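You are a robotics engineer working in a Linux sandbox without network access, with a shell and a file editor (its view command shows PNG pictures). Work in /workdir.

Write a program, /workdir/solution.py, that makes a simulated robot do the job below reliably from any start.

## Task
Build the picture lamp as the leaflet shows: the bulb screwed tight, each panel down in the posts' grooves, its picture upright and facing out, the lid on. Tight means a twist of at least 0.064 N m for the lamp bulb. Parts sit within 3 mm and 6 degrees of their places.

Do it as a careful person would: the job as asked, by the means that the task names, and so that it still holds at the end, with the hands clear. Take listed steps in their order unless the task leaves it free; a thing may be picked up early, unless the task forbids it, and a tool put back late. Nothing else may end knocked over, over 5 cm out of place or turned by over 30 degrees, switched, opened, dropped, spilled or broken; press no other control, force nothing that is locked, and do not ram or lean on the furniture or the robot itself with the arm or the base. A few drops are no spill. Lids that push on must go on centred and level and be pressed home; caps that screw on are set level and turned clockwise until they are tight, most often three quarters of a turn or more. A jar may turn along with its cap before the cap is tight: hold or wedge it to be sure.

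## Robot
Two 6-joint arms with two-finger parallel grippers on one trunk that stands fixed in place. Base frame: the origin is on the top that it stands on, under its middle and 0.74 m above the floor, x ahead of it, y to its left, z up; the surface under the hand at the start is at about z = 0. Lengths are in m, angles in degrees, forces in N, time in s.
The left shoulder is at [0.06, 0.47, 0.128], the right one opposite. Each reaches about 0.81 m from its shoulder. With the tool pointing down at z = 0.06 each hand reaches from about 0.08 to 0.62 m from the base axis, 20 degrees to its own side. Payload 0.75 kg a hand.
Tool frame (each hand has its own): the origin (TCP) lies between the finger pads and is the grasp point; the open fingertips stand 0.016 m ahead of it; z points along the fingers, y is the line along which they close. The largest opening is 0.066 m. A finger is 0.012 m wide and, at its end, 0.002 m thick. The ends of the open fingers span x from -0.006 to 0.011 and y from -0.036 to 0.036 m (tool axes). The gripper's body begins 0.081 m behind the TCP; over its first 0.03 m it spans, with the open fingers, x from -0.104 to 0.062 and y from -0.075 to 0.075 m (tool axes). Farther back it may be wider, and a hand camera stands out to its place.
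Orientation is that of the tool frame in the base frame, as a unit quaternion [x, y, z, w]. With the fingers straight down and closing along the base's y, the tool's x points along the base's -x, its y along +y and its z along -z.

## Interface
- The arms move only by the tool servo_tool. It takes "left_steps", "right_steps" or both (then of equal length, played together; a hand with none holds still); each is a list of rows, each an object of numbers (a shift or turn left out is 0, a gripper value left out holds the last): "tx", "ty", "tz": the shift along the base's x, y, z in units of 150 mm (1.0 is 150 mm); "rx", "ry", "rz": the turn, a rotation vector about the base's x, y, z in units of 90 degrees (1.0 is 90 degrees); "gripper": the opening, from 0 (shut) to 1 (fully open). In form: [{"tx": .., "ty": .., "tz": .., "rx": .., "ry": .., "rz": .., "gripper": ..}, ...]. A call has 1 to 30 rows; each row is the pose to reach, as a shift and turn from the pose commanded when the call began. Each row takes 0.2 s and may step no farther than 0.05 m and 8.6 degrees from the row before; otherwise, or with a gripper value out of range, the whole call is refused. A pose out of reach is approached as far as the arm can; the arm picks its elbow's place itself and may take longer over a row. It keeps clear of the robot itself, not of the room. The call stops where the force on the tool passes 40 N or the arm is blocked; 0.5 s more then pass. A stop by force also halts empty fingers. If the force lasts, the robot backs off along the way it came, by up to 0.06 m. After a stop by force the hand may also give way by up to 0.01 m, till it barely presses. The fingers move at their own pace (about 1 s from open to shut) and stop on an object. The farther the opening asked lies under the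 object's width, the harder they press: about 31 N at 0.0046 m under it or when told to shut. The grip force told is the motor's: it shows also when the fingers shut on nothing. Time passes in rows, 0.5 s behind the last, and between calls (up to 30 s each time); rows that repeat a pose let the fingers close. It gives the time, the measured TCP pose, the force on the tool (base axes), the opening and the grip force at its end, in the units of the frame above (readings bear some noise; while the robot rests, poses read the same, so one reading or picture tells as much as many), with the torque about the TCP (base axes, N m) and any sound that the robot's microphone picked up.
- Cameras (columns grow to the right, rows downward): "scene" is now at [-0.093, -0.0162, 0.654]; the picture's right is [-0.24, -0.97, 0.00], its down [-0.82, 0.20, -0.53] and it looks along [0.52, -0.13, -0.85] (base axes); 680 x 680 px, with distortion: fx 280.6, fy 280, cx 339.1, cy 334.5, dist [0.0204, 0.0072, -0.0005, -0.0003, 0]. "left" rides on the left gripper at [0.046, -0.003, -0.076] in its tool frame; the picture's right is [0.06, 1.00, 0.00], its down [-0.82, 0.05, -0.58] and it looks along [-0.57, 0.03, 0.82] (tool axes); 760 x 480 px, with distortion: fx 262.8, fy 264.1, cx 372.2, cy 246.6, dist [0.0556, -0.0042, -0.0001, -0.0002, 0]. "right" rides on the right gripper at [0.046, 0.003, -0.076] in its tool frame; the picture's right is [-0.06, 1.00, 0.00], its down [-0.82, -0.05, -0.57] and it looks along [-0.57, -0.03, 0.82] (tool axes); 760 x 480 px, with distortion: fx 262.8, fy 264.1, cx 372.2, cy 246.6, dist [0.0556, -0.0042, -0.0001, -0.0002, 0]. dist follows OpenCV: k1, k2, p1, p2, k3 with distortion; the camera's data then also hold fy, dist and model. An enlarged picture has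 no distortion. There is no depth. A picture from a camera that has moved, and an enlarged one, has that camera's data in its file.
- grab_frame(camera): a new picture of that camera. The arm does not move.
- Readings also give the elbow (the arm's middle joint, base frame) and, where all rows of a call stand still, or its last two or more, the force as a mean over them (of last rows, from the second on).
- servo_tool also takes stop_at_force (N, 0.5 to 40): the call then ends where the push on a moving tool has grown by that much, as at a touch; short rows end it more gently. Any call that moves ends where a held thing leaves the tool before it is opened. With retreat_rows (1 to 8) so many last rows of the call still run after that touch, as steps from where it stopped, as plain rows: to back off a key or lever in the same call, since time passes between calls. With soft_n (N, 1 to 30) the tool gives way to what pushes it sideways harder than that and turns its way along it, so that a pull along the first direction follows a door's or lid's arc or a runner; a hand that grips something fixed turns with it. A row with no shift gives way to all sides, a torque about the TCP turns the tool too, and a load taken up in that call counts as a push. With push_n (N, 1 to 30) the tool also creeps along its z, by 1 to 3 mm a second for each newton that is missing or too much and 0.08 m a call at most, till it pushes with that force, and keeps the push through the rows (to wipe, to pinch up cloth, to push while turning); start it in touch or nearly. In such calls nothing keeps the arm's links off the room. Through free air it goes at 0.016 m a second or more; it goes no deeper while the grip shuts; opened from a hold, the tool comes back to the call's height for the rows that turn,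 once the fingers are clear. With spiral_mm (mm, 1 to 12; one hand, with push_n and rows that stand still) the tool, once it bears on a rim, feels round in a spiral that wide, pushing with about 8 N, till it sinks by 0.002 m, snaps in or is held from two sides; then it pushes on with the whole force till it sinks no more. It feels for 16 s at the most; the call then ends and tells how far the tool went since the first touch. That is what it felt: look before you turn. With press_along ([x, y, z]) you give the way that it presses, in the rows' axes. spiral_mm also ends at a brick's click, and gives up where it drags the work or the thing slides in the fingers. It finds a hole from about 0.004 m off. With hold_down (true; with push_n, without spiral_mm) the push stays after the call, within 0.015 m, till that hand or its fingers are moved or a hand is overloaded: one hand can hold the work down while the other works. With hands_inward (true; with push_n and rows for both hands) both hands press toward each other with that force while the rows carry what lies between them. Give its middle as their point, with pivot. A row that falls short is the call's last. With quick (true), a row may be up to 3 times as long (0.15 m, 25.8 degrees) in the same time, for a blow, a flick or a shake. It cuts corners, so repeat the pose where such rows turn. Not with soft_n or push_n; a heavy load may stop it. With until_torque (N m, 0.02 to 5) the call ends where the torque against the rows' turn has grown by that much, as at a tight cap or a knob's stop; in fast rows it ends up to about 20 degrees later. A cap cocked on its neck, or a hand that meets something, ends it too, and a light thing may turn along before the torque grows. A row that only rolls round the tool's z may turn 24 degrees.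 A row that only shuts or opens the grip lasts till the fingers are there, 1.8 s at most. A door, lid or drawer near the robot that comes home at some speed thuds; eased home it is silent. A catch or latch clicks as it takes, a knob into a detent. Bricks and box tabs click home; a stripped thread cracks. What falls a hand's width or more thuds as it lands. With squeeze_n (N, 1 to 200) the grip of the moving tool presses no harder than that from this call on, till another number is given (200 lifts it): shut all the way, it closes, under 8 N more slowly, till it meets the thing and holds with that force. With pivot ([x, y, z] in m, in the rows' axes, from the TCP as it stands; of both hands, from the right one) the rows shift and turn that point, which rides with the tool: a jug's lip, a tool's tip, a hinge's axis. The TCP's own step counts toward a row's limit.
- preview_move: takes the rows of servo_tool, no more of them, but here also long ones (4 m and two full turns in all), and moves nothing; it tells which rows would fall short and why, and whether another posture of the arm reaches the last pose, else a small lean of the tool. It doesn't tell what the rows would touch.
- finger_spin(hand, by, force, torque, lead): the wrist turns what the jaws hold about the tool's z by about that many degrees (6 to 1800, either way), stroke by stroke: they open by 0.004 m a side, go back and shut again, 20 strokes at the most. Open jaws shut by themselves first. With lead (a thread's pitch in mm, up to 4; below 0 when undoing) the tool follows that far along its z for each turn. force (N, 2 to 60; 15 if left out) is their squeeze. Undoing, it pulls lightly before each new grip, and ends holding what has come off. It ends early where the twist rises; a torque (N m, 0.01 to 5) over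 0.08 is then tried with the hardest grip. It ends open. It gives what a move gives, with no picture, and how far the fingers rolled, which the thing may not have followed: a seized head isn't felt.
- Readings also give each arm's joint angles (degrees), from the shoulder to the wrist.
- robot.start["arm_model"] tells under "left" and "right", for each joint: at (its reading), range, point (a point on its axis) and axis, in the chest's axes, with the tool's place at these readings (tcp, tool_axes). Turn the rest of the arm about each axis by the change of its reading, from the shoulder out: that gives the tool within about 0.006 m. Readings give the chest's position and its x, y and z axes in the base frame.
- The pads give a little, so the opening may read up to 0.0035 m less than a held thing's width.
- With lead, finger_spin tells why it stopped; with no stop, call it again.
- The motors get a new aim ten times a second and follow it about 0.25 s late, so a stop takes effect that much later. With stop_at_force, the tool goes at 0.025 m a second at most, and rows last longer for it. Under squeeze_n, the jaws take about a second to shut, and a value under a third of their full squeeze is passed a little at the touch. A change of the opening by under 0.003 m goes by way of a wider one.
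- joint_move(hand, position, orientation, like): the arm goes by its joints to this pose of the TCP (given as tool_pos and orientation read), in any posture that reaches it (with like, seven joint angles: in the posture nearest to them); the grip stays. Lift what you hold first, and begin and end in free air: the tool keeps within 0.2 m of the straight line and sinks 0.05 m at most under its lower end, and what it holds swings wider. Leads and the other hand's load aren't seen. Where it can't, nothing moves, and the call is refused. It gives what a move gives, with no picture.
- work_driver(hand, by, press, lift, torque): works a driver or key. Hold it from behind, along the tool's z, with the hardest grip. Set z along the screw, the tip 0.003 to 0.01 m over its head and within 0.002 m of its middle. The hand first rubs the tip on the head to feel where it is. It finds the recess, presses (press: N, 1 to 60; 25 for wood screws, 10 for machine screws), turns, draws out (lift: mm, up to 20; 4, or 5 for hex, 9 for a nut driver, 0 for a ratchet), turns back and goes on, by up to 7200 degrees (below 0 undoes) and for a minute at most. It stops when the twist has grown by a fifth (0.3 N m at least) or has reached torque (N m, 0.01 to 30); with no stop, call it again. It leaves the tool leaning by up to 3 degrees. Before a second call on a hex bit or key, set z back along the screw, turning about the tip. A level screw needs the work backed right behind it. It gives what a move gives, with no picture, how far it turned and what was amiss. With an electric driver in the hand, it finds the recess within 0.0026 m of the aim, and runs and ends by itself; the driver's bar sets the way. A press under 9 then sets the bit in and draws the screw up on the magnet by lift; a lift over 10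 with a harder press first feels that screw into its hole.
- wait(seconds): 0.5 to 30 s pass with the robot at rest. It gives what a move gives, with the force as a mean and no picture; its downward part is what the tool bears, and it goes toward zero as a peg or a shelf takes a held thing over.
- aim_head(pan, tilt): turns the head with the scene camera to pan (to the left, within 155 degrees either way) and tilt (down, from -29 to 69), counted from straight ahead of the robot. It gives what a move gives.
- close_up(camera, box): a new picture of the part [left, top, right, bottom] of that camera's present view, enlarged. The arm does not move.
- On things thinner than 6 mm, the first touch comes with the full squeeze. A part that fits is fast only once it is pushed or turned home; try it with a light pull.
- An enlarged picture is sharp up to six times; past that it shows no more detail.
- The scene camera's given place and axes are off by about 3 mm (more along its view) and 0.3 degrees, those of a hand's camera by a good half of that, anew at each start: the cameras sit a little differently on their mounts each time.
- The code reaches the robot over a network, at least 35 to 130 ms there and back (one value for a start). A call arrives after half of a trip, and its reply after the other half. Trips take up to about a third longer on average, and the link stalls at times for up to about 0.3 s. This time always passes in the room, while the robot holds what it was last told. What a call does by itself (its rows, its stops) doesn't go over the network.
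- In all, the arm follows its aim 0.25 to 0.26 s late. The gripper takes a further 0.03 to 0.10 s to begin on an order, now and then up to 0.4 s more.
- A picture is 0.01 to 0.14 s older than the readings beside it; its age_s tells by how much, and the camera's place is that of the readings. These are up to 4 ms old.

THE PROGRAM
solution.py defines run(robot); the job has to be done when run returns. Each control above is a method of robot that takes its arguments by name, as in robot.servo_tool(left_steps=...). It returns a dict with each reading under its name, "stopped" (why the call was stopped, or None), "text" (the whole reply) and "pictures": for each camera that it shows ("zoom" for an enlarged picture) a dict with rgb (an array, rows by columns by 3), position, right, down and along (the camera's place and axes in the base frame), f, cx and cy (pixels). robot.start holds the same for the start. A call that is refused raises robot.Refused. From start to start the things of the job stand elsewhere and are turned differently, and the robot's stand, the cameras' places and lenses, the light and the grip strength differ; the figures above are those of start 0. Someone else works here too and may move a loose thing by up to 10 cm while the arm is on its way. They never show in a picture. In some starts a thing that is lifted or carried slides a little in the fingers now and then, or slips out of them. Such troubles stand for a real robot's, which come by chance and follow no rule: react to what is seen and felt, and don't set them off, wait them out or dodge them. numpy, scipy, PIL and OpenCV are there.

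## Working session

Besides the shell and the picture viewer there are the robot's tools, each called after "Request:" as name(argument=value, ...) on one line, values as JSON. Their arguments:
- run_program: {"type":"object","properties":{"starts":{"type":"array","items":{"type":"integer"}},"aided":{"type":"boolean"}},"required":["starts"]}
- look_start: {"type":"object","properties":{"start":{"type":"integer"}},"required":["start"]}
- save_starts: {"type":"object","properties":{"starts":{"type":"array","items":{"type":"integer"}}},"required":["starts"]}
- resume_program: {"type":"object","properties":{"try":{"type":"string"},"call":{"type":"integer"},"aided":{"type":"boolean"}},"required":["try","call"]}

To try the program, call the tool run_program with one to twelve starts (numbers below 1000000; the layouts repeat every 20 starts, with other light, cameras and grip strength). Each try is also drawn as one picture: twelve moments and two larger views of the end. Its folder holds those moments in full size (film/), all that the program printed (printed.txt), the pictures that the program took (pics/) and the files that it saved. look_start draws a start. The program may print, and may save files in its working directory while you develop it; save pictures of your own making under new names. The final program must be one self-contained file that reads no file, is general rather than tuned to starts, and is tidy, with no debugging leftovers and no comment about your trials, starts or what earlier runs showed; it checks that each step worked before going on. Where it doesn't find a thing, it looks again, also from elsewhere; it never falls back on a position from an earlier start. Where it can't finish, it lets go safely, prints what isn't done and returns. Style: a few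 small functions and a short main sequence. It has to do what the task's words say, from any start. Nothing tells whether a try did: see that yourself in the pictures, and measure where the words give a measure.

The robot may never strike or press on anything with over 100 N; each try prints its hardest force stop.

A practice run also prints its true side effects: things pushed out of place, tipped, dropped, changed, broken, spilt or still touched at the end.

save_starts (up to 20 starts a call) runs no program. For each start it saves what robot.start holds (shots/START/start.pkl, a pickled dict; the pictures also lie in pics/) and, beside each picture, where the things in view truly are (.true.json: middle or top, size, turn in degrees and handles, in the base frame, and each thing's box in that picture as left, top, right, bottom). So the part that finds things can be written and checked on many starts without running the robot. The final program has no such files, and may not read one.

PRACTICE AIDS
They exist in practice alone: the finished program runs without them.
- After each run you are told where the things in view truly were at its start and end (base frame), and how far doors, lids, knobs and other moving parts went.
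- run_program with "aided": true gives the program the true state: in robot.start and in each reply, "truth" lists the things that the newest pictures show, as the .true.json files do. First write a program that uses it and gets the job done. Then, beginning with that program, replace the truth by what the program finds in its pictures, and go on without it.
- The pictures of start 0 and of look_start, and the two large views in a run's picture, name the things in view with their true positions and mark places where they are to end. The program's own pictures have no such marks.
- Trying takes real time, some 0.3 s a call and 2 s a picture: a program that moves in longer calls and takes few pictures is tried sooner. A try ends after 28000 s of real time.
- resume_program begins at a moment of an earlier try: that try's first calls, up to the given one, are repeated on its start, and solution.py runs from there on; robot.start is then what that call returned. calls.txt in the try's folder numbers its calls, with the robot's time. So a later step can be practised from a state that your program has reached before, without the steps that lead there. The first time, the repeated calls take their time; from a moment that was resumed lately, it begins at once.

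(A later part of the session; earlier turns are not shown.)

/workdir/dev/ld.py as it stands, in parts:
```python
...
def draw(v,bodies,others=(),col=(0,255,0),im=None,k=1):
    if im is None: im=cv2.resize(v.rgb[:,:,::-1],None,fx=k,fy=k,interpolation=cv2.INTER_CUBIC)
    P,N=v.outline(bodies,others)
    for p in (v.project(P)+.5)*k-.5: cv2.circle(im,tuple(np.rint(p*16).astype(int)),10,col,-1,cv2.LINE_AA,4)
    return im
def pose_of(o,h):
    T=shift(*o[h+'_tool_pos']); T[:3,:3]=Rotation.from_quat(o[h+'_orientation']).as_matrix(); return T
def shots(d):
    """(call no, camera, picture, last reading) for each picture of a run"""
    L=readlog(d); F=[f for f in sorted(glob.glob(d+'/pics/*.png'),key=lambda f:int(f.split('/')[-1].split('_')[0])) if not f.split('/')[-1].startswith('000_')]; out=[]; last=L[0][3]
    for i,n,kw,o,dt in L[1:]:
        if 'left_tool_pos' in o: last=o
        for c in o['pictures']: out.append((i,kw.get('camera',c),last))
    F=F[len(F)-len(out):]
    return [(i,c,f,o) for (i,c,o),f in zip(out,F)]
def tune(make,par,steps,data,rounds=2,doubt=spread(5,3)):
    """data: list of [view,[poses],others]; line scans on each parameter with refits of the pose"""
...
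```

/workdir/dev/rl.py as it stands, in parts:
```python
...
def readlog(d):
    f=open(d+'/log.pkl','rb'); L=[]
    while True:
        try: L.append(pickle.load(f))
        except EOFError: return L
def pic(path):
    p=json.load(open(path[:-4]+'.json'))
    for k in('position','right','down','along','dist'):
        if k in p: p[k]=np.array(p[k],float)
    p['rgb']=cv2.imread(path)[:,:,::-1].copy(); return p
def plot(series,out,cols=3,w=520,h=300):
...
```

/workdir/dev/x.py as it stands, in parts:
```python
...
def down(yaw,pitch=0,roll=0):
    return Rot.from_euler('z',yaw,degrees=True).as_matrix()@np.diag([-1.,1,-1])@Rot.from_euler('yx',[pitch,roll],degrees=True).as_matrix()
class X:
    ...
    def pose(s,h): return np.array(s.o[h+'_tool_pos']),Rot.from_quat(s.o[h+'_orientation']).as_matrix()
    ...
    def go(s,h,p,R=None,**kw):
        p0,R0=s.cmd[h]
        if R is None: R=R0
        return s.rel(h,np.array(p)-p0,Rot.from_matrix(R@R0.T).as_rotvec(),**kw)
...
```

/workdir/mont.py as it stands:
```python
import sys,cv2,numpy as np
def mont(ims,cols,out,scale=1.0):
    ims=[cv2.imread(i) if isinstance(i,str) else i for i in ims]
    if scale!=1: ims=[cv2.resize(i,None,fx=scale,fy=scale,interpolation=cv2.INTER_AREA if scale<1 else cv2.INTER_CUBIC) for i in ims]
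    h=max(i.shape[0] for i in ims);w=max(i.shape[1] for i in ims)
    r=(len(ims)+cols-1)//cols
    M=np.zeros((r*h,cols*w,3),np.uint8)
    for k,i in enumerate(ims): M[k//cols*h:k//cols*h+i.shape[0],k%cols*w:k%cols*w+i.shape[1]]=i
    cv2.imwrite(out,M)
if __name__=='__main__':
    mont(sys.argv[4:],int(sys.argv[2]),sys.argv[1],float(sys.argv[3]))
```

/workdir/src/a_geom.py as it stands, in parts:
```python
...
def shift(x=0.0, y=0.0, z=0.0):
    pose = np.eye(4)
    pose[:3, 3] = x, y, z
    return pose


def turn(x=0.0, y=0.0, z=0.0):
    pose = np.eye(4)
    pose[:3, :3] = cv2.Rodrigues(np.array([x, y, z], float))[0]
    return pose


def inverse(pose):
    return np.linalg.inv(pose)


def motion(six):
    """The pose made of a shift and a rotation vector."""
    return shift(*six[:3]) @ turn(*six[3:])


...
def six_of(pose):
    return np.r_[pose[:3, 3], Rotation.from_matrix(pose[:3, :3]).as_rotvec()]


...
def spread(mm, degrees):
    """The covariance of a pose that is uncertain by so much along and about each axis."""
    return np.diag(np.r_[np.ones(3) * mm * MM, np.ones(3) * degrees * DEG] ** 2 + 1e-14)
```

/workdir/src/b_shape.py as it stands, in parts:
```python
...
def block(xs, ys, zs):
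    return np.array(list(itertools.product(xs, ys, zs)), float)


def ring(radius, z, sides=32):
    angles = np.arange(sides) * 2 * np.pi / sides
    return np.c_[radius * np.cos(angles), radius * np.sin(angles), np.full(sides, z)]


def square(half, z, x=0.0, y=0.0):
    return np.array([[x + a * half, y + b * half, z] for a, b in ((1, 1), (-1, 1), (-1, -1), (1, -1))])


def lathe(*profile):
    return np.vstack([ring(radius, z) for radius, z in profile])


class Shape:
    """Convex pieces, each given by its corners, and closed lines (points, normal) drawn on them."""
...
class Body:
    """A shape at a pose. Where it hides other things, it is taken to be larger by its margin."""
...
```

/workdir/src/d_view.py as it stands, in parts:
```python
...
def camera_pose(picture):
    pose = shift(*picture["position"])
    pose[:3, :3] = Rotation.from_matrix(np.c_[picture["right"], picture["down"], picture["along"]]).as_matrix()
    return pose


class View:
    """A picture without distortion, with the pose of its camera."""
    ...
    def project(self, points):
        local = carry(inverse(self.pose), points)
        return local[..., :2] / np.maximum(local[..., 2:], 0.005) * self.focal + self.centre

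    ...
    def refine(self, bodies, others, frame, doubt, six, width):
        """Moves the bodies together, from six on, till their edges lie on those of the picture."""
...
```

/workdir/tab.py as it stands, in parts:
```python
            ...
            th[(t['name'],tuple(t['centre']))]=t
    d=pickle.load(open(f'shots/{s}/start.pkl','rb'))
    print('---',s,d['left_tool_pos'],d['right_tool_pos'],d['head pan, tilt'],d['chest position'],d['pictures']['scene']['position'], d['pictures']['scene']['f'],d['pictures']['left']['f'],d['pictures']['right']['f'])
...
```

Request:
run_program(starts=[10,3], aided=true)

```text
start 10: the program ran to its end; ended at 265 s after 150 calls; force stops 0; side effects: none; picture: runs/006_start10/film.png
truly, at the start (base frame, m): lamp base middle [0.136, -0.011, 0.022], turned 81.0 degrees; corner post middle [0.24, -0.132, 0.053], turned 90.0 degrees; corner post middle [0.24, -0.179, 0.053], turned 90.0 degrees; corner post middle [0.24, -0.226, 0.053], turned 0.0 degrees; corner post middle [0.24, -0.273, 0.053], turned -90.0 degrees; white picture panel middle [0.371, 0.11, 0.044], turned -90.0 degrees; yellow picture panel middle [0.241, 0.215, 0.044], turned -90.0 degrees; blue picture panel middle [0.241, 0.11, 0.044], turned -90.0 degrees; green picture panel middle [0.371, 0.215, 0.044], turned -90.0 degrees; lamp lid middle [0.346, -0.111, 0.021], turned -98.0 degrees; lamp bulb middle [0.324, -0.311, 0.033], turned 71.0 degrees; leaflet middle [0.638, -0.064, 0.133], turned -81.0 degrees; wiring chart middle [0.47, -0.446, 0.098], turned 0.0 degrees
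truly, at the end (base frame, m): lamp base middle [0.136, -0.011, 0.022], turned 81.0 degrees; corner post middle [0.24, -0.132, 0.053], turned 90.0 degrees; corner post middle [0.24, -0.179, 0.053], turned 90.0 degrees; corner post middle [0.24, -0.226, 0.053], turned 0.0 degrees; corner post middle [0.24, -0.273, 0.053], turned -90.0 degrees; white picture panel middle [0.371, 0.11, 0.044], turned -90.0 degrees; yellow picture panel middle [0.241, 0.215, 0.044], turned -90.0 degrees; blue picture panel middle [0.241, 0.11, 0.044], turned -90.0 degrees; green picture panel middle [0.371, 0.215, 0.044], turned -90.0 degrees; lamp lid middle [0.346, -0.111, 0.021], turned -98.0 degrees; lamp bulb middle [0.324, -0.311, 0.033], turned 71.0 degrees; sun gear middle [0.32, 0.445, 0.028], turned -90.0 degrees; shaft cap middle [0.24, 0.455, 0.006], turned 0.0 degrees; planet gear middle [0.298, 0.509, 0.009], turned -68.0 degrees; gearbox crank middle [0.41, 0.45, 0.016], turned -20.0 degrees; middle carrier middle [0.383, 0.532, 0.02], turned -70.0 degrees
A mean [-0.2   1.54 -0.09 -0.28  0.21 -0.22] sd [0.072 0.06  0.327 0.093 0.292 0.123] tip sd [0.38 0.63 1.59] creep [ 0.03 -0.01  0.12  0.22 -0.17  0.19]
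A2 mean [-0.17  1.34 -0.14 -0.22  0.29 -0.23] sd [0.103 0.039 0.147 0.104 0.194 0.15 ] tip sd [0.7  0.8  0.81] creep [ 0.01  0.01  0.2   0.05 -0.08  0.  ]
B mean [-0.16  1.21 -0.07 -0.25  0.23 -0.15] sd [0.083 0.031 0.125 0.106 0.147 0.158] tip sd [0.41 0.32 0.67] creep [ 0.02 -0.03  0.11  0.01 -0.08  0.01]
Bh mean [-0.14  1.05  0.2  -0.24  0.01 -0.17] sd [0.079 0.039 0.206 0.127 0.198 0.119] tip sd [0.51 0.5  1.13] creep [ 0.02  0.02  0.07 -0.01 -0.05  0.04]
C mean [-0.01  0.98  0.44  0.03 -0.04 -0.01] sd [0.057 0.017 0.118 0.079 0.108 0.087] tip sd [0.37 0.71 0.64] creep [-0.02  0.    0.01  0.02  0.   -0.01]
Cs mean [-0.03  1.08  0.3   0.   -0.   -0.02] sd [0.092 0.161 0.18  0.055 0.139 0.091] tip sd [0.83 0.9  1.24] creep [-0.01 -0.   -0.01 -0.   -0.   -0.  ]
As mean [-0.26  0.22 -0.08 -0.13  0.16 -0.28] sd [0.135 0.116 0.209 0.107 0.146 0.188] tip sd [0.75 0.56 0.68] creep [ 0.02  0.06  0.13  0.09 -0.1   0.  ]
big mean [-0.17  0.67 -0.27 -0.22  0.33 -0.15] sd [0.108 0.098 0.24  0.134 0.23  0.178] tip sd [0.71 0.74 1.25] creep [ 0.01  0.02  0.11  0.08 -0.08  0.07]
[ 0.07  0.79  0.11 -0.01 -0.41  0.27]
[ 0.13  0.8   0.12  0.   -0.46  0.29]
[ 0.12  1.25  0.11  0.01 -0.47  0.28]
[ 0.13  1.59  0.11 -0.02 -0.26  0.29]
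[ 0.1   1.78  0.1   0.01 -0.26  0.27]
[ 0.11  2.    0.14 -0.   -0.34  0.28]
[ 0.12  2.4   0.15  0.02 -0.31  0.28]
[ 0.13  2.43  0.14  0.02 -0.33  0.28]
[ 0.13  2.85  0.18  0.01 -0.35  0.28]
[ 0.14  3.27  0.19 -0.02 -0.34  0.29]

start 3: the program ran to its end; ended at 262 s after 150 calls; force stops 0; side effects: none; picture: runs/006_start3/film.png
truly, at the start (base frame, m): lamp base middle [0.21, -0.015, 0.023], turned 150.0 degrees; corner post middle [0.19, -0.132, 0.053], turned 90.0 degrees; corner post middle [0.19, -0.179, 0.053], turned 90.0 degrees; corner post middle [0.19, -0.226, 0.053], turned 0.0 degrees; corner post middle [0.19, -0.273, 0.053], turned -90.0 degrees; white picture panel middle [0.321, 0.11, 0.044], turned -90.0 degrees; yellow picture panel middle [0.191, 0.215, 0.044], turned -90.0 degrees; blue picture panel middle [0.191, 0.11, 0.044], turned -90.0 degrees; green picture panel middle [0.321, 0.215, 0.044], turned -90.0 degrees; lamp lid middle [0.332, -0.213, 0.021], turned -133.0 degrees; lamp bulb middle [0.351, -0.032, 0.033], turned 31.0 degrees; leaflet middle [0.581, -0.001, 0.133], turned -91.0 degrees; wiring chart middle [0.42, -0.446, 0.098], turned 0.0 degrees; sun gear middle [0.27, 0.445, 0.028], turned -90.0 degrees; gearbox crank middle [0.36, 0.45, 0.016], turned -20.0 degrees; shaft cap middle [0.19, 0.455, 0.006], turned 0.0 degrees
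truly, at the end (base frame, m): lamp base middle [0.21, -0.015, 0.023], turned 150.0 degrees; corner post middle [0.19, -0.132, 0.053], turned 90.0 degrees; corner post middle [0.19, -0.179, 0.053], turned 90.0 degrees; corner post middle [0.19, -0.226, 0.053], turned 0.0 degrees; corner post middle [0.19, -0.273, 0.053], turned -90.0 degrees; white picture panel middle [0.321, 0.11, 0.044], turned -90.0 degrees; yellow picture panel middle [0.191, 0.215, 0.044], turned -90.0 degrees; blue picture panel middle [0.191, 0.11, 0.044], turned -90.0 degrees; green picture panel middle [0.321, 0.215, 0.044], turned -90.0 degrees; lamp lid middle [0.332, -0.213, 0.021], turned -133.0 degrees; lamp bulb middle [0.351, -0.032, 0.033], turned 31.0 degrees; sun gear middle [0.27, 0.445, 0.028], turned -90.0 degrees; gearbox crank middle [0.36, 0.45, 0.016], turned -20.0 degrees; middle carrier middle [0.333, 0.532, 0.02], turned -70.0 degrees; planet gear middle [0.248, 0.509, 0.009], turned -68.0 degrees; shaft cap middle [0.19, 0.455, 0.006], turned 0.0 degrees
A mean [-0.26  1.52 -0.15 -0.18  0.22 -0.34] sd [0.114 0.072 0.201 0.113 0.143 0.165] tip sd [0.66 0.92 1.2 ] creep [-0.   -0.    0.17  0.2  -0.1  -0.01]
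A2 mean [-0.18  1.32 -0.01 -0.21  0.24 -0.2 ] sd [0.137 0.037 0.309 0.109 0.243 0.173] tip sd [1.08 1.22 1.68] creep [ 0.1  -0.02  0.09  0.   -0.09  0.1 ]
B mean [-0.13  1.2  -0.16 -0.21  0.2  -0.17] sd [0.09  0.035 0.2   0.123 0.202 0.168] tip sd [0.69 0.59 0.98] creep [ 0.   -0.03  0.17 -0.01 -0.07  0.  ]
Bh mean [-0.13  1.13 -0.14 -0.13  0.19 -0.23] sd [0.126 0.034 0.219 0.103 0.202 0.162] tip sd [0.9  0.47 1.17] creep [ 0.01  0.01  0.08  0.02 -0.01 -0.02]
C mean [ 0.01  1.06  0.43  0.02 -0.06  0.04] sd [0.08  0.023 0.247 0.075 0.187 0.123] tip sd [0.65 0.68 1.21] creep [ 0.01  0.01  0.02  0.   -0.    0.  ]
Cs mean [-0.01  1.2   0.43  0.01 -0.19  0.01] sd [0.112 0.181 0.223 0.069 0.113 0.141] tip sd [0.97 1.02 1.63] creep [ 0.01  0.    0.09 -0.01  0.01  0.  ]
As mean [-0.14  0.06 -0.11 -0.1   0.24 -0.22] sd [0.157 0.193 0.312 0.114 0.336 0.204] tip sd [1.01 0.64 1.49] creep [ 0.02  0.16 -0.01  0.06 -0.    0.  ]
big mean [-0.1   0.84 -0.43 -0.18  0.39 -0.16] sd [0.082 0.068 0.24  0.105 0.164 0.144] tip sd [0.74 0.61 1.29] creep [ 0.07  0.04  0.16  0.03 -0.11  0.02]
[ 0.09  0.96 -0.21  0.19 -0.18 -0.05]
[ 0.11  0.98 -0.06  0.16 -0.26 -0.04]
[ 0.14  1.2   0.01  0.22 -0.13 -0.03]
[ 0.18  1.22  0.02  0.21 -0.24  0.05]
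[ 0.15  1.62  0.04  0.19 -0.26  0.04]
[ 0.17  2.01  0.01  0.19 -0.26  0.05]
[ 0.16  2.38  0.05  0.21 -0.32  0.04]
[ 0.15  2.5   0.06  0.24 -0.33  0.06]
[ 0.17  2.92  0.09  0.26 -0.35  0.  ]
[ 0.12  3.3   0.11  0.29 -0.36 -0.01]
```

```bash
cd /workdir; cat > src/c_kit.py <<'E'
UP = (0, 0, 1)
DECK, PITCH = 25.5, 40
BASE = Shape([block((-54, 54), (-54, 54), (0, DECK)), lathe((13, DECK), (13, 44))],
             [(square(6.33, DECK, x, y), UP) for x, y, _ in square(PITCH, 0)] + [(ring(8.83, 44), UP)])
FINGER = Shape([np.vstack([block((-6, 6), (0, 2), (16,)), block((-25, 35), (0, 25), (-70,))])])
E
cat > t2.py <<'E'
import sys; sys.path.insert(0,'dev')
from ld import *; from kin import Kin,J6
from scipy.optimize import least_squares
d='runs/005_start10'; S=shots(d); o0=readlog(d)[0][3]
b=Body('base',BASE,shift(.136,-.011)@turn(z=81*DEG))
res=pickle.load(open('v/res.pkl','rb'))
for h in('left','right'):
    k=Kin(o0['arm_model'][h],np.array([0,0,.128])); D=[]
    M=inverse(pose_of(o0,h))@camera_pose(o0['pictures'][h])
    for (i,c,o,C,f,bp),(_,_,fn,_) in list(zip(res,S[1:]))[16:]:
        if c!=h: continue
        T=C@inverse(M); v=View(pic(fn)); fg=[Body('f',FINGER,T@turn(z=a)@shift(y=.033),.003) for a in(0,np.pi)]
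        f=v.refine([b],fg,T,spread(20,10),Fit(*f).six,3)
        q=k.ik(T[:3,3],T[:3,:3],np.radians(o[h+'_joint angles'])[J6]); D.append((q,inverse(f.move)@T,f.knowledge))
    def model(x,q):
        p,R,J,P=k.fk(q,True)
        g=-J[2]  # lever of a weight at the tool
        gw=np.cross(J[3:].T,P[4]-P)[:,2]*-1
        p,R=k.fk(q+x[:6]+np.r_[0,x[6]*gw[1],x[7]*gw[2],x[8]*g[3],x[9]*g[4],0]); T=shift(*p); T[:3,:3]=R
        return motion(x[10:16])@T@M@motion(x[16:22])@inverse(M)
    for name,sd in dict(off=np.r_[[2*DEG]*6,[1e-6]*4,[1e-3]*3,1e-6,1e-6,.5*DEG,[1e-6]*6],
          mount=np.r_[[2*DEG]*6,[1e-6]*4,[1e-3]*3,1e-6,1e-6,.5*DEG,[2e-3]*3,[.2*DEG]*3],
          sag=np.r_[[2*DEG]*6,[4*DEG]*4,[1e-3]*3,1e-6,1e-6,.5*DEG,[2e-3]*3,[.2*DEG]*3],
          all=np.r_[[2*DEG]*6,[4*DEG]*4,[3e-3]*3,[.5*DEG]*3,[2e-3]*3,[.5*DEG]*3]).items():
        def r(x,raw=False):
            E=[six_of(inverse(T)@model(x*sd,q)) for q,T,K in D]
            if raw: return np.array(E)*U
            return np.r_[np.concatenate([np.linalg.cholesky(inverse(inverse(K)+spread(.2,.03))).T@e for e,(q,T,K) in zip(E,D)]),x]
        s=least_squares(r,np.zeros(22)); x=s.x*sd
        print(h,name,round(s.cost,1),'rms',np.sqrt((r(s.x,True)**2).mean(0)),'off',x[:6]/DEG,'sag',x[6:10]/DEG,'base',x[10:16]*U,'mnt',x[16:]*U)
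E
OMP_NUM_THREADS=1 python3 t2.py
```

```text
left off 734.0 rms [0.75 1.77 1.2  0.32 0.28 0.06] off [ 1.85  1.12 -0.98 -3.49 -0.8  -2.73] sag [-0.  0.  0.  0.] base [-0.18  0.36  1.44  0.   -0.    0.35] mnt [-0.  0.  0. -0. -0. -0.]
left mount 114.7 rms [0.61 0.65 1.12 0.27 0.25 0.05] off [ 1.7   0.77 -0.53 -3.58 -0.88 -2.61] sag [-0.  0. -0.  0.] base [-0.13 -0.1  -0.27  0.   -0.    0.14] mnt [-2.36  0.66 -0.92 -0.1  -0.03  0.03]
left sag 108.2 rms [0.62 0.66 1.1  0.27 0.24 0.05] off [ 1.72  1.01 -0.89 -3.59 -0.9  -2.63] sag [-0.31  0.87  0.37  1.39] base [-0.1   0.32  0.93  0.   -0.    0.19] mnt [-2.35  0.19 -0.17 -0.08 -0.05  0.02]
left all 61.7 rms [0.47 0.41 0.8  0.2  0.19 0.04] off [ 1.58  1.17 -0.52 -3.41 -0.98 -2.43] sag [-0.7  -0.4   0.23  0.27] base [-0.42  1.52 -0.45  0.23 -0.39  0.04] mnt [-1.65  0.38 -0.03 -0.03 -0.25  0.12]
right off 108.9 rms [0.75 0.45 0.54 0.21 0.22 0.06] off [ 1.01 -0.04 -0.11 -1.73 -0.92 -1.96] sag [-0. -0.  0. -0.] base [-1.01  3.63 -0.98  0.    0.   -1.23] mnt [ 0. -0. -0.  0. -0. -0.]
right mount 65.7 rms [0.76 0.35 0.46 0.16 0.24 0.06] off [ 1.01 -0.12 -0.1  -1.72 -0.86 -1.59] sag [-0. -0.  0. -0.] base [-0.81  3.14 -0.28  0.    0.   -0.89] mnt [ 0.48 -1.51  0.39 -0.05 -0.07 -0.08]
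right sag 55.5 rms [0.69 0.31 0.43 0.14 0.23 0.06] off [ 1.06  0.29  1.27 -1.75 -0.88 -1.58] sag [-0.57 -5.13 -1.41 -1.56] base [-0.77  2.49 -1.12  0.    0.   -0.94] mnt [ 0.42 -0.7  -0.6  -0.01 -0.06 -0.07]
right all 44.7 rms [0.65 0.29 0.42 0.13 0.22 0.06] off [ 0.81  0.05  0.71 -1.87 -0.82 -1.43] sag [-0.28 -3.04 -1.6  -1.93] base [-3.42  3.02 -1.48  0.1   0.18 -0.65] mnt [ 0.54 -0.35 -1.04  0.   -0.05 -0.18]
```

```bash
cd /workdir; cat > solution.py <<'E'
import sys; sys.path.insert(0,'/workdir/dev')
from x import *; from kin import *
def run(robot):
    x=X(robot); r=x.r
    park={'left':[.3,.42,.3],'right':[.28,-.42,.3]}
    for h in park:
        x.o=r.joint_move(hand=h,position=park[h],orientation=[0,1,0,0]); x.cmd[h]=(np.array(park[h]),down(0))
    out=[]
    for h in park:
      sg=1 if h=='left' else -1
      k=Kin(robot.start['arm_model'][h],np.array([0,0,.128]))
      def play(Q):
        p0,R0=x.cmd[h]; rows=[]
        for q in Q:
            p,R=k.fk(q); a=(p-p0)/.15; b=Rot.from_matrix(R@R0.T).as_rotvec()/(np.pi/2)
            rows.append(dict(zip(('tx','ty','tz','rx','ry','rz'),map(float,(*a,*b)))))
        x.o=r.servo_tool(**{h+'_steps':rows}); x.cmd[h]=(p,R)
        return np.radians(x.o[h+'_joint angles'])[J6]
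      for y,z in((.27,.22),(.27,.15),(.17,.15),(.17,.22),(.07,.22),(.07,.15),(-.03,.15),(-.03,.2),(-.07,.14)):
        x.go(h,[.17,sg*y,z],down(0)); q0=k.ik(*x.cmd[h],k.at)
        b=np.radians([1,4,-2,2,-2,2])
        for s in(1,-1,1,-1):
            b[2]*=(-1 if s==1 else 1)
            qr=play([q0-s*b*t for t in(.5,1,1,.66,.33,0)]); out.append((h,q0,np.sign(s*b),qr))
      x.go(h,[.2,sg*.1,.22]); x.go(h,park[h])
    pickle.dump(out,open('o.pkl','wb'))
E
```

```text
(no output)
```

Request:
run_program(starts=[2,25], aided=true)

```text
start 2: the program ran to its end; ended at 164 s after 96 calls; force stops 0; side effects: none; picture: runs/007_start2/film.png
truly, at the start (base frame, m): lamp base middle [0.257, -0.011, 0.022], turned 103.0 degrees; corner post middle [0.24, -0.132, 0.053], turned 90.0 degrees; corner post middle [0.24, -0.179, 0.053], turned 90.0 degrees; corner post middle [0.24, -0.226, 0.053], turned 0.0 degrees; corner post middle [0.24, -0.273, 0.053], turned -90.0 degrees; white picture panel middle [0.371, 0.11, 0.044], turned -90.0 degrees; yellow picture panel middle [0.241, 0.215, 0.044], turned -90.0 degrees; blue picture panel middle [0.241, 0.11, 0.044], turned -90.0 degrees; green picture panel middle [0.371, 0.215, 0.044], turned -90.0 degrees; lamp lid middle [0.412, -0.197, 0.021], turned 88.0 degrees; lamp bulb middle [0.104, -0.277, 0.033], turned 84.0 degrees; wiring chart middle [0.47, -0.446, 0.098], turned 0.0 degrees; leaflet middle [0.602, -0.062, 0.133], turned -92.0 degrees; sun gear middle [0.32, 0.445, 0.028], turned -90.0 degrees
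truly, at the end (base frame, m): lamp base middle [0.257, -0.011, 0.022], turned 103.0 degrees; corner post middle [0.24, -0.132, 0.053], turned 90.0 degrees; corner post middle [0.24, -0.179, 0.053], turned 90.0 degrees; corner post middle [0.24, -0.226, 0.053], turned 0.0 degrees; corner post middle [0.24, -0.273, 0.053], turned -90.0 degrees; white picture panel middle [0.371, 0.11, 0.044], turned -90.0 degrees; yellow picture panel middle [0.241, 0.215, 0.044], turned -90.0 degrees; blue picture panel middle [0.241, 0.11, 0.044], turned -90.0 degrees; green picture panel middle [0.371, 0.215, 0.044], turned -90.0 degrees; lamp lid middle [0.412, -0.197, 0.021], turned 88.0 degrees; lamp bulb middle [0.104, -0.277, 0.033], turned 84.0 degrees; sun gear middle [0.32, 0.445, 0.028], turned -90.0 degrees; wiring chart middle [0.47, -0.446, 0.098], turned 0.0 degrees; shaft cap middle [0.24, 0.455, 0.006], turned 0.0 degrees; planet gear middle [0.298, 0.509, 0.009], turned -68.0 degrees; gearbox crank middle [0.41, 0.45, 0.016], turned -20.0 degrees

start 25: the program ran to its end; ended at 165 s after 96 calls; force stops 0; side effects: none; picture: runs/007_start25/film.png
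truly, at the start (base frame, m): lamp base middle [0.246, -0.073, 0.022], turned 162.0 degrees; corner post middle [0.24, -0.182, 0.053], turned 90.0 degrees; corner post middle [0.24, -0.229, 0.053], turned 90.0 degrees; corner post middle [0.24, -0.276, 0.053], turned 0.0 degrees; corner post middle [0.24, -0.323, 0.053], turned -90.0 degrees; white picture panel middle [0.371, 0.06, 0.044], turned -90.0 degrees; yellow picture panel middle [0.241, 0.165, 0.044], turned -90.0 degrees; blue picture panel middle [0.241, 0.06, 0.044], turned -90.0 degrees; green picture panel middle [0.371, 0.165, 0.044], turned -90.0 degrees; lamp lid middle [0.405, -0.283, 0.021], turned 162.0 degrees; lamp bulb middle [0.288, -0.389, 0.033], turned -160.0 degrees; middle carrier middle [0.383, 0.482, 0.02], turned -70.0 degrees; output carrier middle [0.368, 0.6, 0.03], turned -90.0 degrees; gearbox crank middle [0.41, 0.4, 0.016], turned -20.0 degrees; thumb nut middle [0.475, 0.495, 0.009], turned 0.0 degrees; sun gear middle [0.32, 0.395, 0.028], turned -90.0 degrees
truly, at the end (base frame, m): lamp base middle [0.196, -0.062, 0.022], turned 163.0 degrees; corner post middle [0.24, -0.182, 0.053], turned 90.0 degrees; corner post middle [0.24, -0.229, 0.053], turned 90.0 degrees; corner post middle [0.24, -0.276, 0.053], turned 0.0 degrees; corner post middle [0.24, -0.323, 0.053], turned -90.0 degrees; white picture panel middle [0.371, 0.06, 0.044], turned -90.0 degrees; yellow picture panel middle [0.241, 0.165, 0.044], turned -90.0 degrees; blue picture panel middle [0.241, 0.06, 0.044], turned -90.0 degrees; green picture panel middle [0.371, 0.165, 0.044], turned -90.0 degrees; lamp lid middle [0.405, -0.283, 0.021], turned 162.0 degrees; lamp bulb middle [0.288, -0.389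, 0.033], turned -160.0 degrees; sun gear middle [0.32, 0.395, 0.028], turned -90.0 degrees; planet gear middle [0.298, 0.459, 0.009], turned -68.0 degrees; shaft cap middle [0.24, 0.405, 0.006], turned 0.0 degrees; middle carrier middle [0.383, 0.482, 0.02], turned -70.0 degrees; planet gear middle [0.232, 0.479, 0.009], turned -68.0 degrees
```

```bash
cd /workdir; cat > t2.py <<'E'
import sys; sys.path.insert(0,'dev')
from ld import *
S=[[] for j in range(6)]
for d in glob.glob('runs/007*'):
    O=pickle.load(open(d+'/o.pkl','rb'))
    for h in('left','right'):
        Q=np.array([o[1] for o in O if o[0]==h]); sg=np.array([o[2] for o in O if o[0]==h]); E=(np.array([o[3] for o in O if o[0]==h])-Q)/DEG
        r=.3059*np.sin(Q[:,1]+.196)+.3*np.sin(Q[:,1]+Q[:,2])
        for j in range(6):
            A=np.c_[np.ones(len(r)),r,-sg[:,j],-sg[:,j]*r] if j==1 else np.c_[np.ones(len(r)),-sg[:,j]]
            c=np.linalg.lstsq(A,E[:,j],rcond=None)[0]; print(j,c,(E[:,j]-A@c).std().round(2),end=' | ')
        print()
        S[1].append((r,E[:,1],0))
plot([('sh',S[1])],'v/a.png',1)
E
python3 t2.py
```

```text
0 [-0.01  0.13] 0.1 | 1 [-0.22  3.29  0.33  1.9 ] 0.11 | 2 [0.37 0.46] 0.2 | 3 [-0.05  0.17] 0.11 | 4 [0.04 0.27] 0.18 | 5 [0.01 0.11] 0.17 | 
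0 [0.03 0.13] 0.13 | 1 [-0.25  3.36  0.24  1.91] 0.13 | 2 [0.43 0.47] 0.23 | 3 [-0.03  0.16] 0.1 | 4 [-0.03  0.21] 0.17 | 5 [0.05 0.23] 0.19 | 
0 [0.02 0.15] 0.11 | 1 [-0.47  3.96  0.37  1.58] 0.17 | 2 [0.42 0.56] 0.26 | 3 [0.01 0.17] 0.11 | 4 [-0.03  0.18] 0.19 | 5 [-0.    0.25] 0.18 | 
0 [-0.04  0.14] 0.12 | 1 [0.   2.75 0.38 1.85] 0.15 | 2 [0.49 0.46] 0.29 | 3 [0.04 0.2 ] 0.12 | 4 [-0.06  0.16] 0.21 | 5 [-0.06  0.22] 0.19 | 
```

```bash
cd /workdir; cat > t2.py <<'E'
import sys; sys.path.insert(0,'dev')
from ld import *
ims=[]
for h in('left','right'):
    A=[]
    for s in range(20):
        o=pickle.load(open(f'shots/{s}/start.pkl','rb')); v=View(o['pictures'][h]); v.pose=inverse(pose_of(o,h))@v.pose; A.append(v.rgb)
    v.rgb=np.median(A,0).astype(np.uint8); print(v.pose.round(4).tolist(),v.focal,v.centre)
    if h=='left':
      for y in(-.033,.033):
        X,Z=np.meshgrid(np.arange(-50,40,.15),np.arange(30,-75,-.15)); u=v.project(np.stack([X*MM,X*0+y,Z*MM],-1)).astype(np.float32)
        im=cv2.remap(np.clip(np.sqrt(v.rgb[:,:,::-1]/255.)*300,0,255).astype(np.uint8),u,None,cv2.INTER_CUBIC)
        for x in range(-40,40,10):
            for z in range(-70,30,10): p=(int((x+50)/.15),int((30-z)/.15)); cv2.circle(im,p,2,(0,0,255),-1); cv2.putText(im,f'{x},{z}',p,0,.33,(0,255,255))
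        ims.append(im)
mont(ims,2,'v/a.png')
E
python3 t2.py
```

```text
[[0.0603, -0.8156, -0.5755, 0.0484], [0.9982, 0.0483, 0.0361, -0.002], [-0.0016, -0.5766, 0.817, -0.0768], [0.0, 0.0, 0.0, 1.0]] [262.8 264.1] [372.2 246.6]
[[-0.0601, -0.8158, -0.5752, 0.0463], [0.9982, -0.0493, -0.0344, 0.0019], [-0.0003, -0.5762, 0.8173, -0.0763], [0.0, 0.0, 0.0, 1.0]] [262.8 264.1] [372.2 246.6]
```

View /workdir/v/a.png

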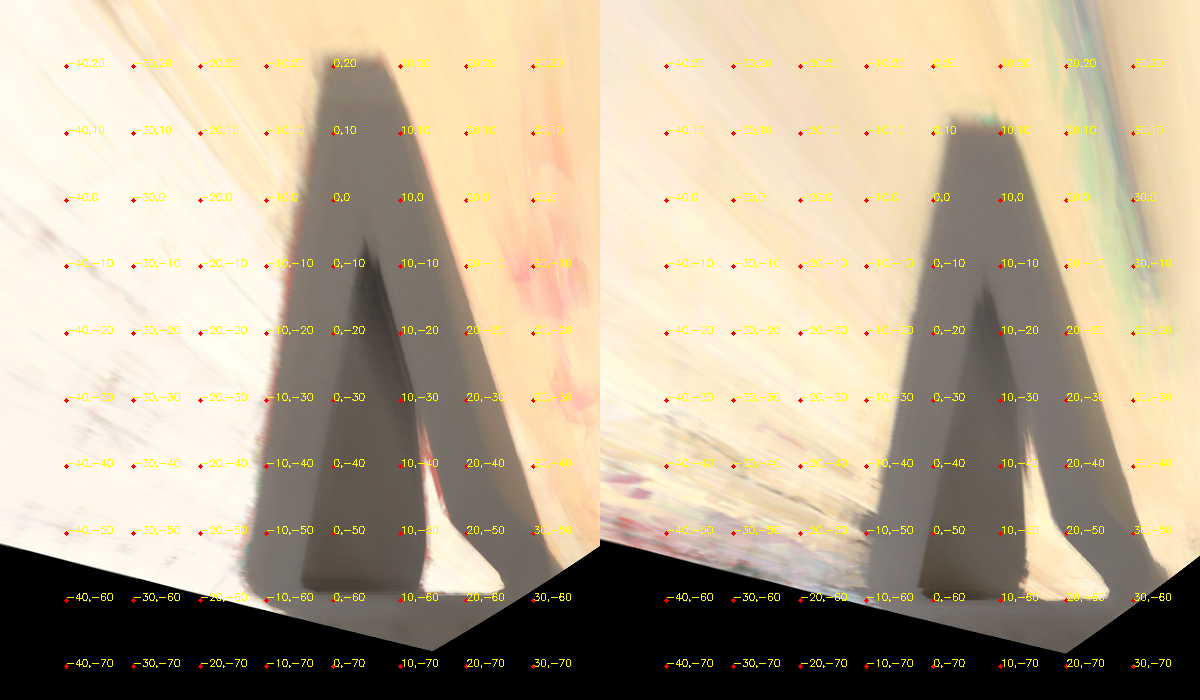

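```bash
cd /workdir; cat > t2.py <<'E'
import sys; sys.path.insert(0,'dev')
from ld import *
def finger(a0,a1,b0,b1,t,ox,oy,tz,**k):
    return np.array([[a0,0,tz],[a1,0,tz],[a0,t,tz],[a1,t,tz],[b0,0,-25],[b1,0,-25],[b0+2,oy,-25],[ox,oy,-25]])
def make(**p):
    f=finger(**p)+[0,33,0]; w=np.array([[p['wx'],33,p['wz']],[p['w0'],33,-25],[p['wx'],33,p['wz']],[p['w1'],33,-25]])
    return Shape([f,f*[1,-1,1]],[(w[:2],(0,-1,0)),(w[2:],(0,-1,0)),(w[:2]*[1,-1,1],(0,1,0)),(w[2:]*[1,-1,1],(0,1,0))])
par=dict(a0=0,a1=9,b0=-6,b1=22.5,t=2,ox=19,oy=14,tz=16,wx=6.3,wz=-9,w0=2,w1=11.5)
data=[];G=[]
cut=Body('c',Shape([block((-40,34),(-70,70),(-24,-40))]),np.eye(4),0)
for h in('left','right'):
    for s in range(20):
        o=pickle.load(open(f'shots/{s}/start.pkl','rb')); v=View(o['pictures'][h]); v.pose=inverse(pose_of(o,h))@v.pose; G.append(six_of(v.pose)*U)
        f=v.fit([Body('f',make(**par),np.eye(4))],[cut],v.pose,spread(1.5,.15),.004,tries=4); data.append([v,[f.move],[cut],spread(1.5,.01)])
G=np.array(G); print(G[:20].mean(0),G[:20].std(0),G[20:].mean(0),G[20:].std(0))
for it in range(2):
    tune(make,par,dict(a0=.5,a1=.5,b0=.5,b1=.5,t=.4,ox=1,wx=.4,wz=.8,w0=.4,w1=.4),data[::4],rounds=1)
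    sh=make(**par); X=[]
    for D in data:
        v=D[0]; f=v.fit([Body('f',sh,np.eye(4))],[cut],v.pose,spread(1.5,.15),.004,tries=4); X.append(np.r_[six_of(f.move)*U,six_of(inverse(f.move)@v.pose)*U,f.found]); D[1]=[f.move]
    X=np.array(X); print(X[:20].mean(0),X[:20].std(0),X[20:].mean(0),X[20:].std(0),sep='\n')
mont([draw(D[0],[Body('f',sh,D[1][0])],[cut],k=2)[300:800,250:1250] for D in (data[0],data[25])],1,'v/a.png')
E
OMP_NUM_THREADS=1 python3 t2.py
```

```text
[ 46.65  -2.87 -77.07 -28.08 -26.43  83.63] [1.17 1.46 0.2  0.07 0.08 0.05] [ 46.34   2.84 -76.1  -26.84 -28.52  90.23] [0.69 0.45 0.13 0.07 0.08 0.05]
{'a0': -1.0, 'a1': 8.0, 'b0': -7.0, 'b1': 21.5, 't': 1.2, 'ox': 17.0, 'oy': 14, 'tz': 16, 'wx': 5.5, 'wz': -10.6, 'w0': 1.2, 'w1': 10.7} 0.0
[  0.     0.     0.     0.     0.     0.    46.65  -2.87 -77.07 -28.08 -26.43  83.63   0.  ]
[0.   0.   0.   0.   0.   0.   1.17 1.46 0.2  0.07 0.08 0.05 0.  ]
[  0.     0.     0.     0.     0.     0.    46.34   2.84 -76.1  -26.84 -28.52  90.23   0.  ]
[0.   0.   0.   0.   0.   0.   0.69 0.45 0.13 0.07 0.08 0.05 0.  ]
{'a0': -2.0, 'a1': 7.0, 'b0': -8.0, 'b1': 20.5, 't': 0.4, 'ox': 15.0, 'oy': 14, 'tz': 16, 'wx': 4.7, 'wz': -12.2, 'w0': 0.4, 'w1': 9.9} 0.0
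[  0.     0.     0.     0.     0.     0.    46.65  -2.87 -77.07 -28.08 -26.43  83.63   0.  ]
[0.   0.   0.   0.   0.   0.   1.17 1.46 0.2  0.07 0.08 0.05 0.  ]
[  0.     0.     0.     0.     0.     0.    46.34   2.84 -76.1  -26.84 -28.52  90.23   0.  ]
[0.   0.   0.   0.   0.   0.   0.69 0.45 0.13 0.07 0.08 0.05 0.  ]
```

View /workdir/v/a.png

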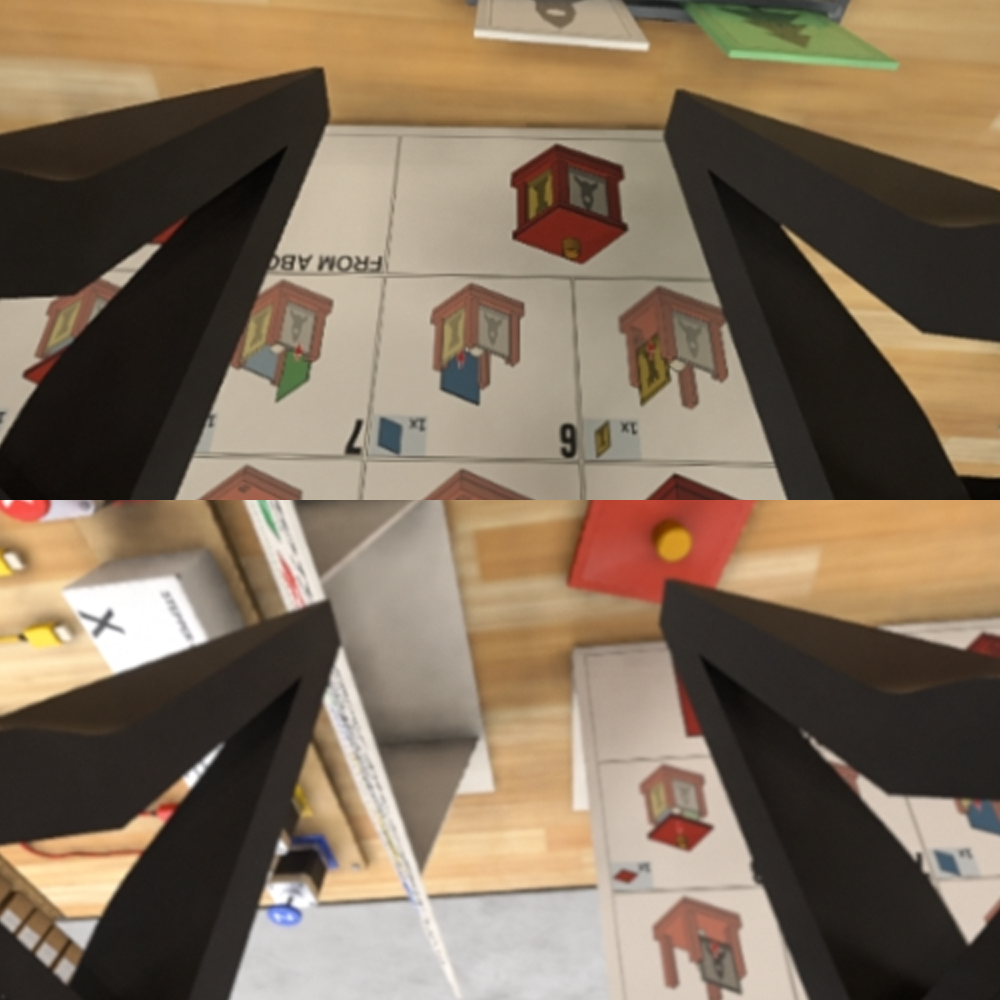

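```bash
cd /workdir; sed -i 's/\[cut\]/[]/g' t2.py; OMP_NUM_THREADS=1 python3 t2.py
```

```text
[ 46.65  -2.87 -77.07 -28.08 -26.43  83.63] [1.17 1.46 0.2  0.07 0.08 0.05] [ 46.34   2.84 -76.1  -26.84 -28.52  90.23] [0.69 0.45 0.13 0.07 0.08 0.05]
{'a0': 0.35, 'a1': 9.5, 'b0': -6.5, 'b1': 22.94, 't': 1.2, 'ox': 18.77, 'oy': 14, 'tz': 16, 'wx': 5.82, 'wz': -7.9, 'w0': 2.43, 'w1': 10.7} 0.676
[ -1.32  -0.03   1.06  -0.07   0.01   0.07  47.98  -2.8  -78.13 -28.04 -26.46  83.54   0.68]
[1.5  1.62 0.88 0.03 0.04 0.05 1.02 1.04 0.97 0.07 0.09 0.07 0.03]
[ -1.3   -0.3    0.66   0.06   0.01  -0.04  47.65   3.09 -76.76 -26.88 -28.49  90.29   0.65]
[1.79 1.15 2.2  0.06 0.06 0.06 1.42 1.12 2.15 0.1  0.08 0.07 0.06]
{'a0': 0.27, 'a1': 9.47, 'b0': -6.59, 'b1': 22.56, 't': 0.4, 'ox': 18.52, 'oy': 14, 'tz': 16, 'wx': 5.79, 'wz': -7.59, 'w0': 2.36, 'w1': 10.46} 0.706
[ -1.19  -0.01   1.37  -0.09  -0.02   0.12  47.81  -2.83 -78.46 -28.01 -26.44  83.49   0.71]
[1.51 1.62 0.88 0.04 0.05 0.07 1.01 1.04 0.98 0.06 0.09 0.09 0.02]
[ -1.17  -0.31   0.96   0.08  -0.02  -0.08  47.47   3.1  -77.08 -26.87 -28.46  90.33   0.68]
[1.79 1.15 2.17 0.06 0.07 0.08 1.41 1.13 2.12 0.1  0.07 0.08 0.06]
```

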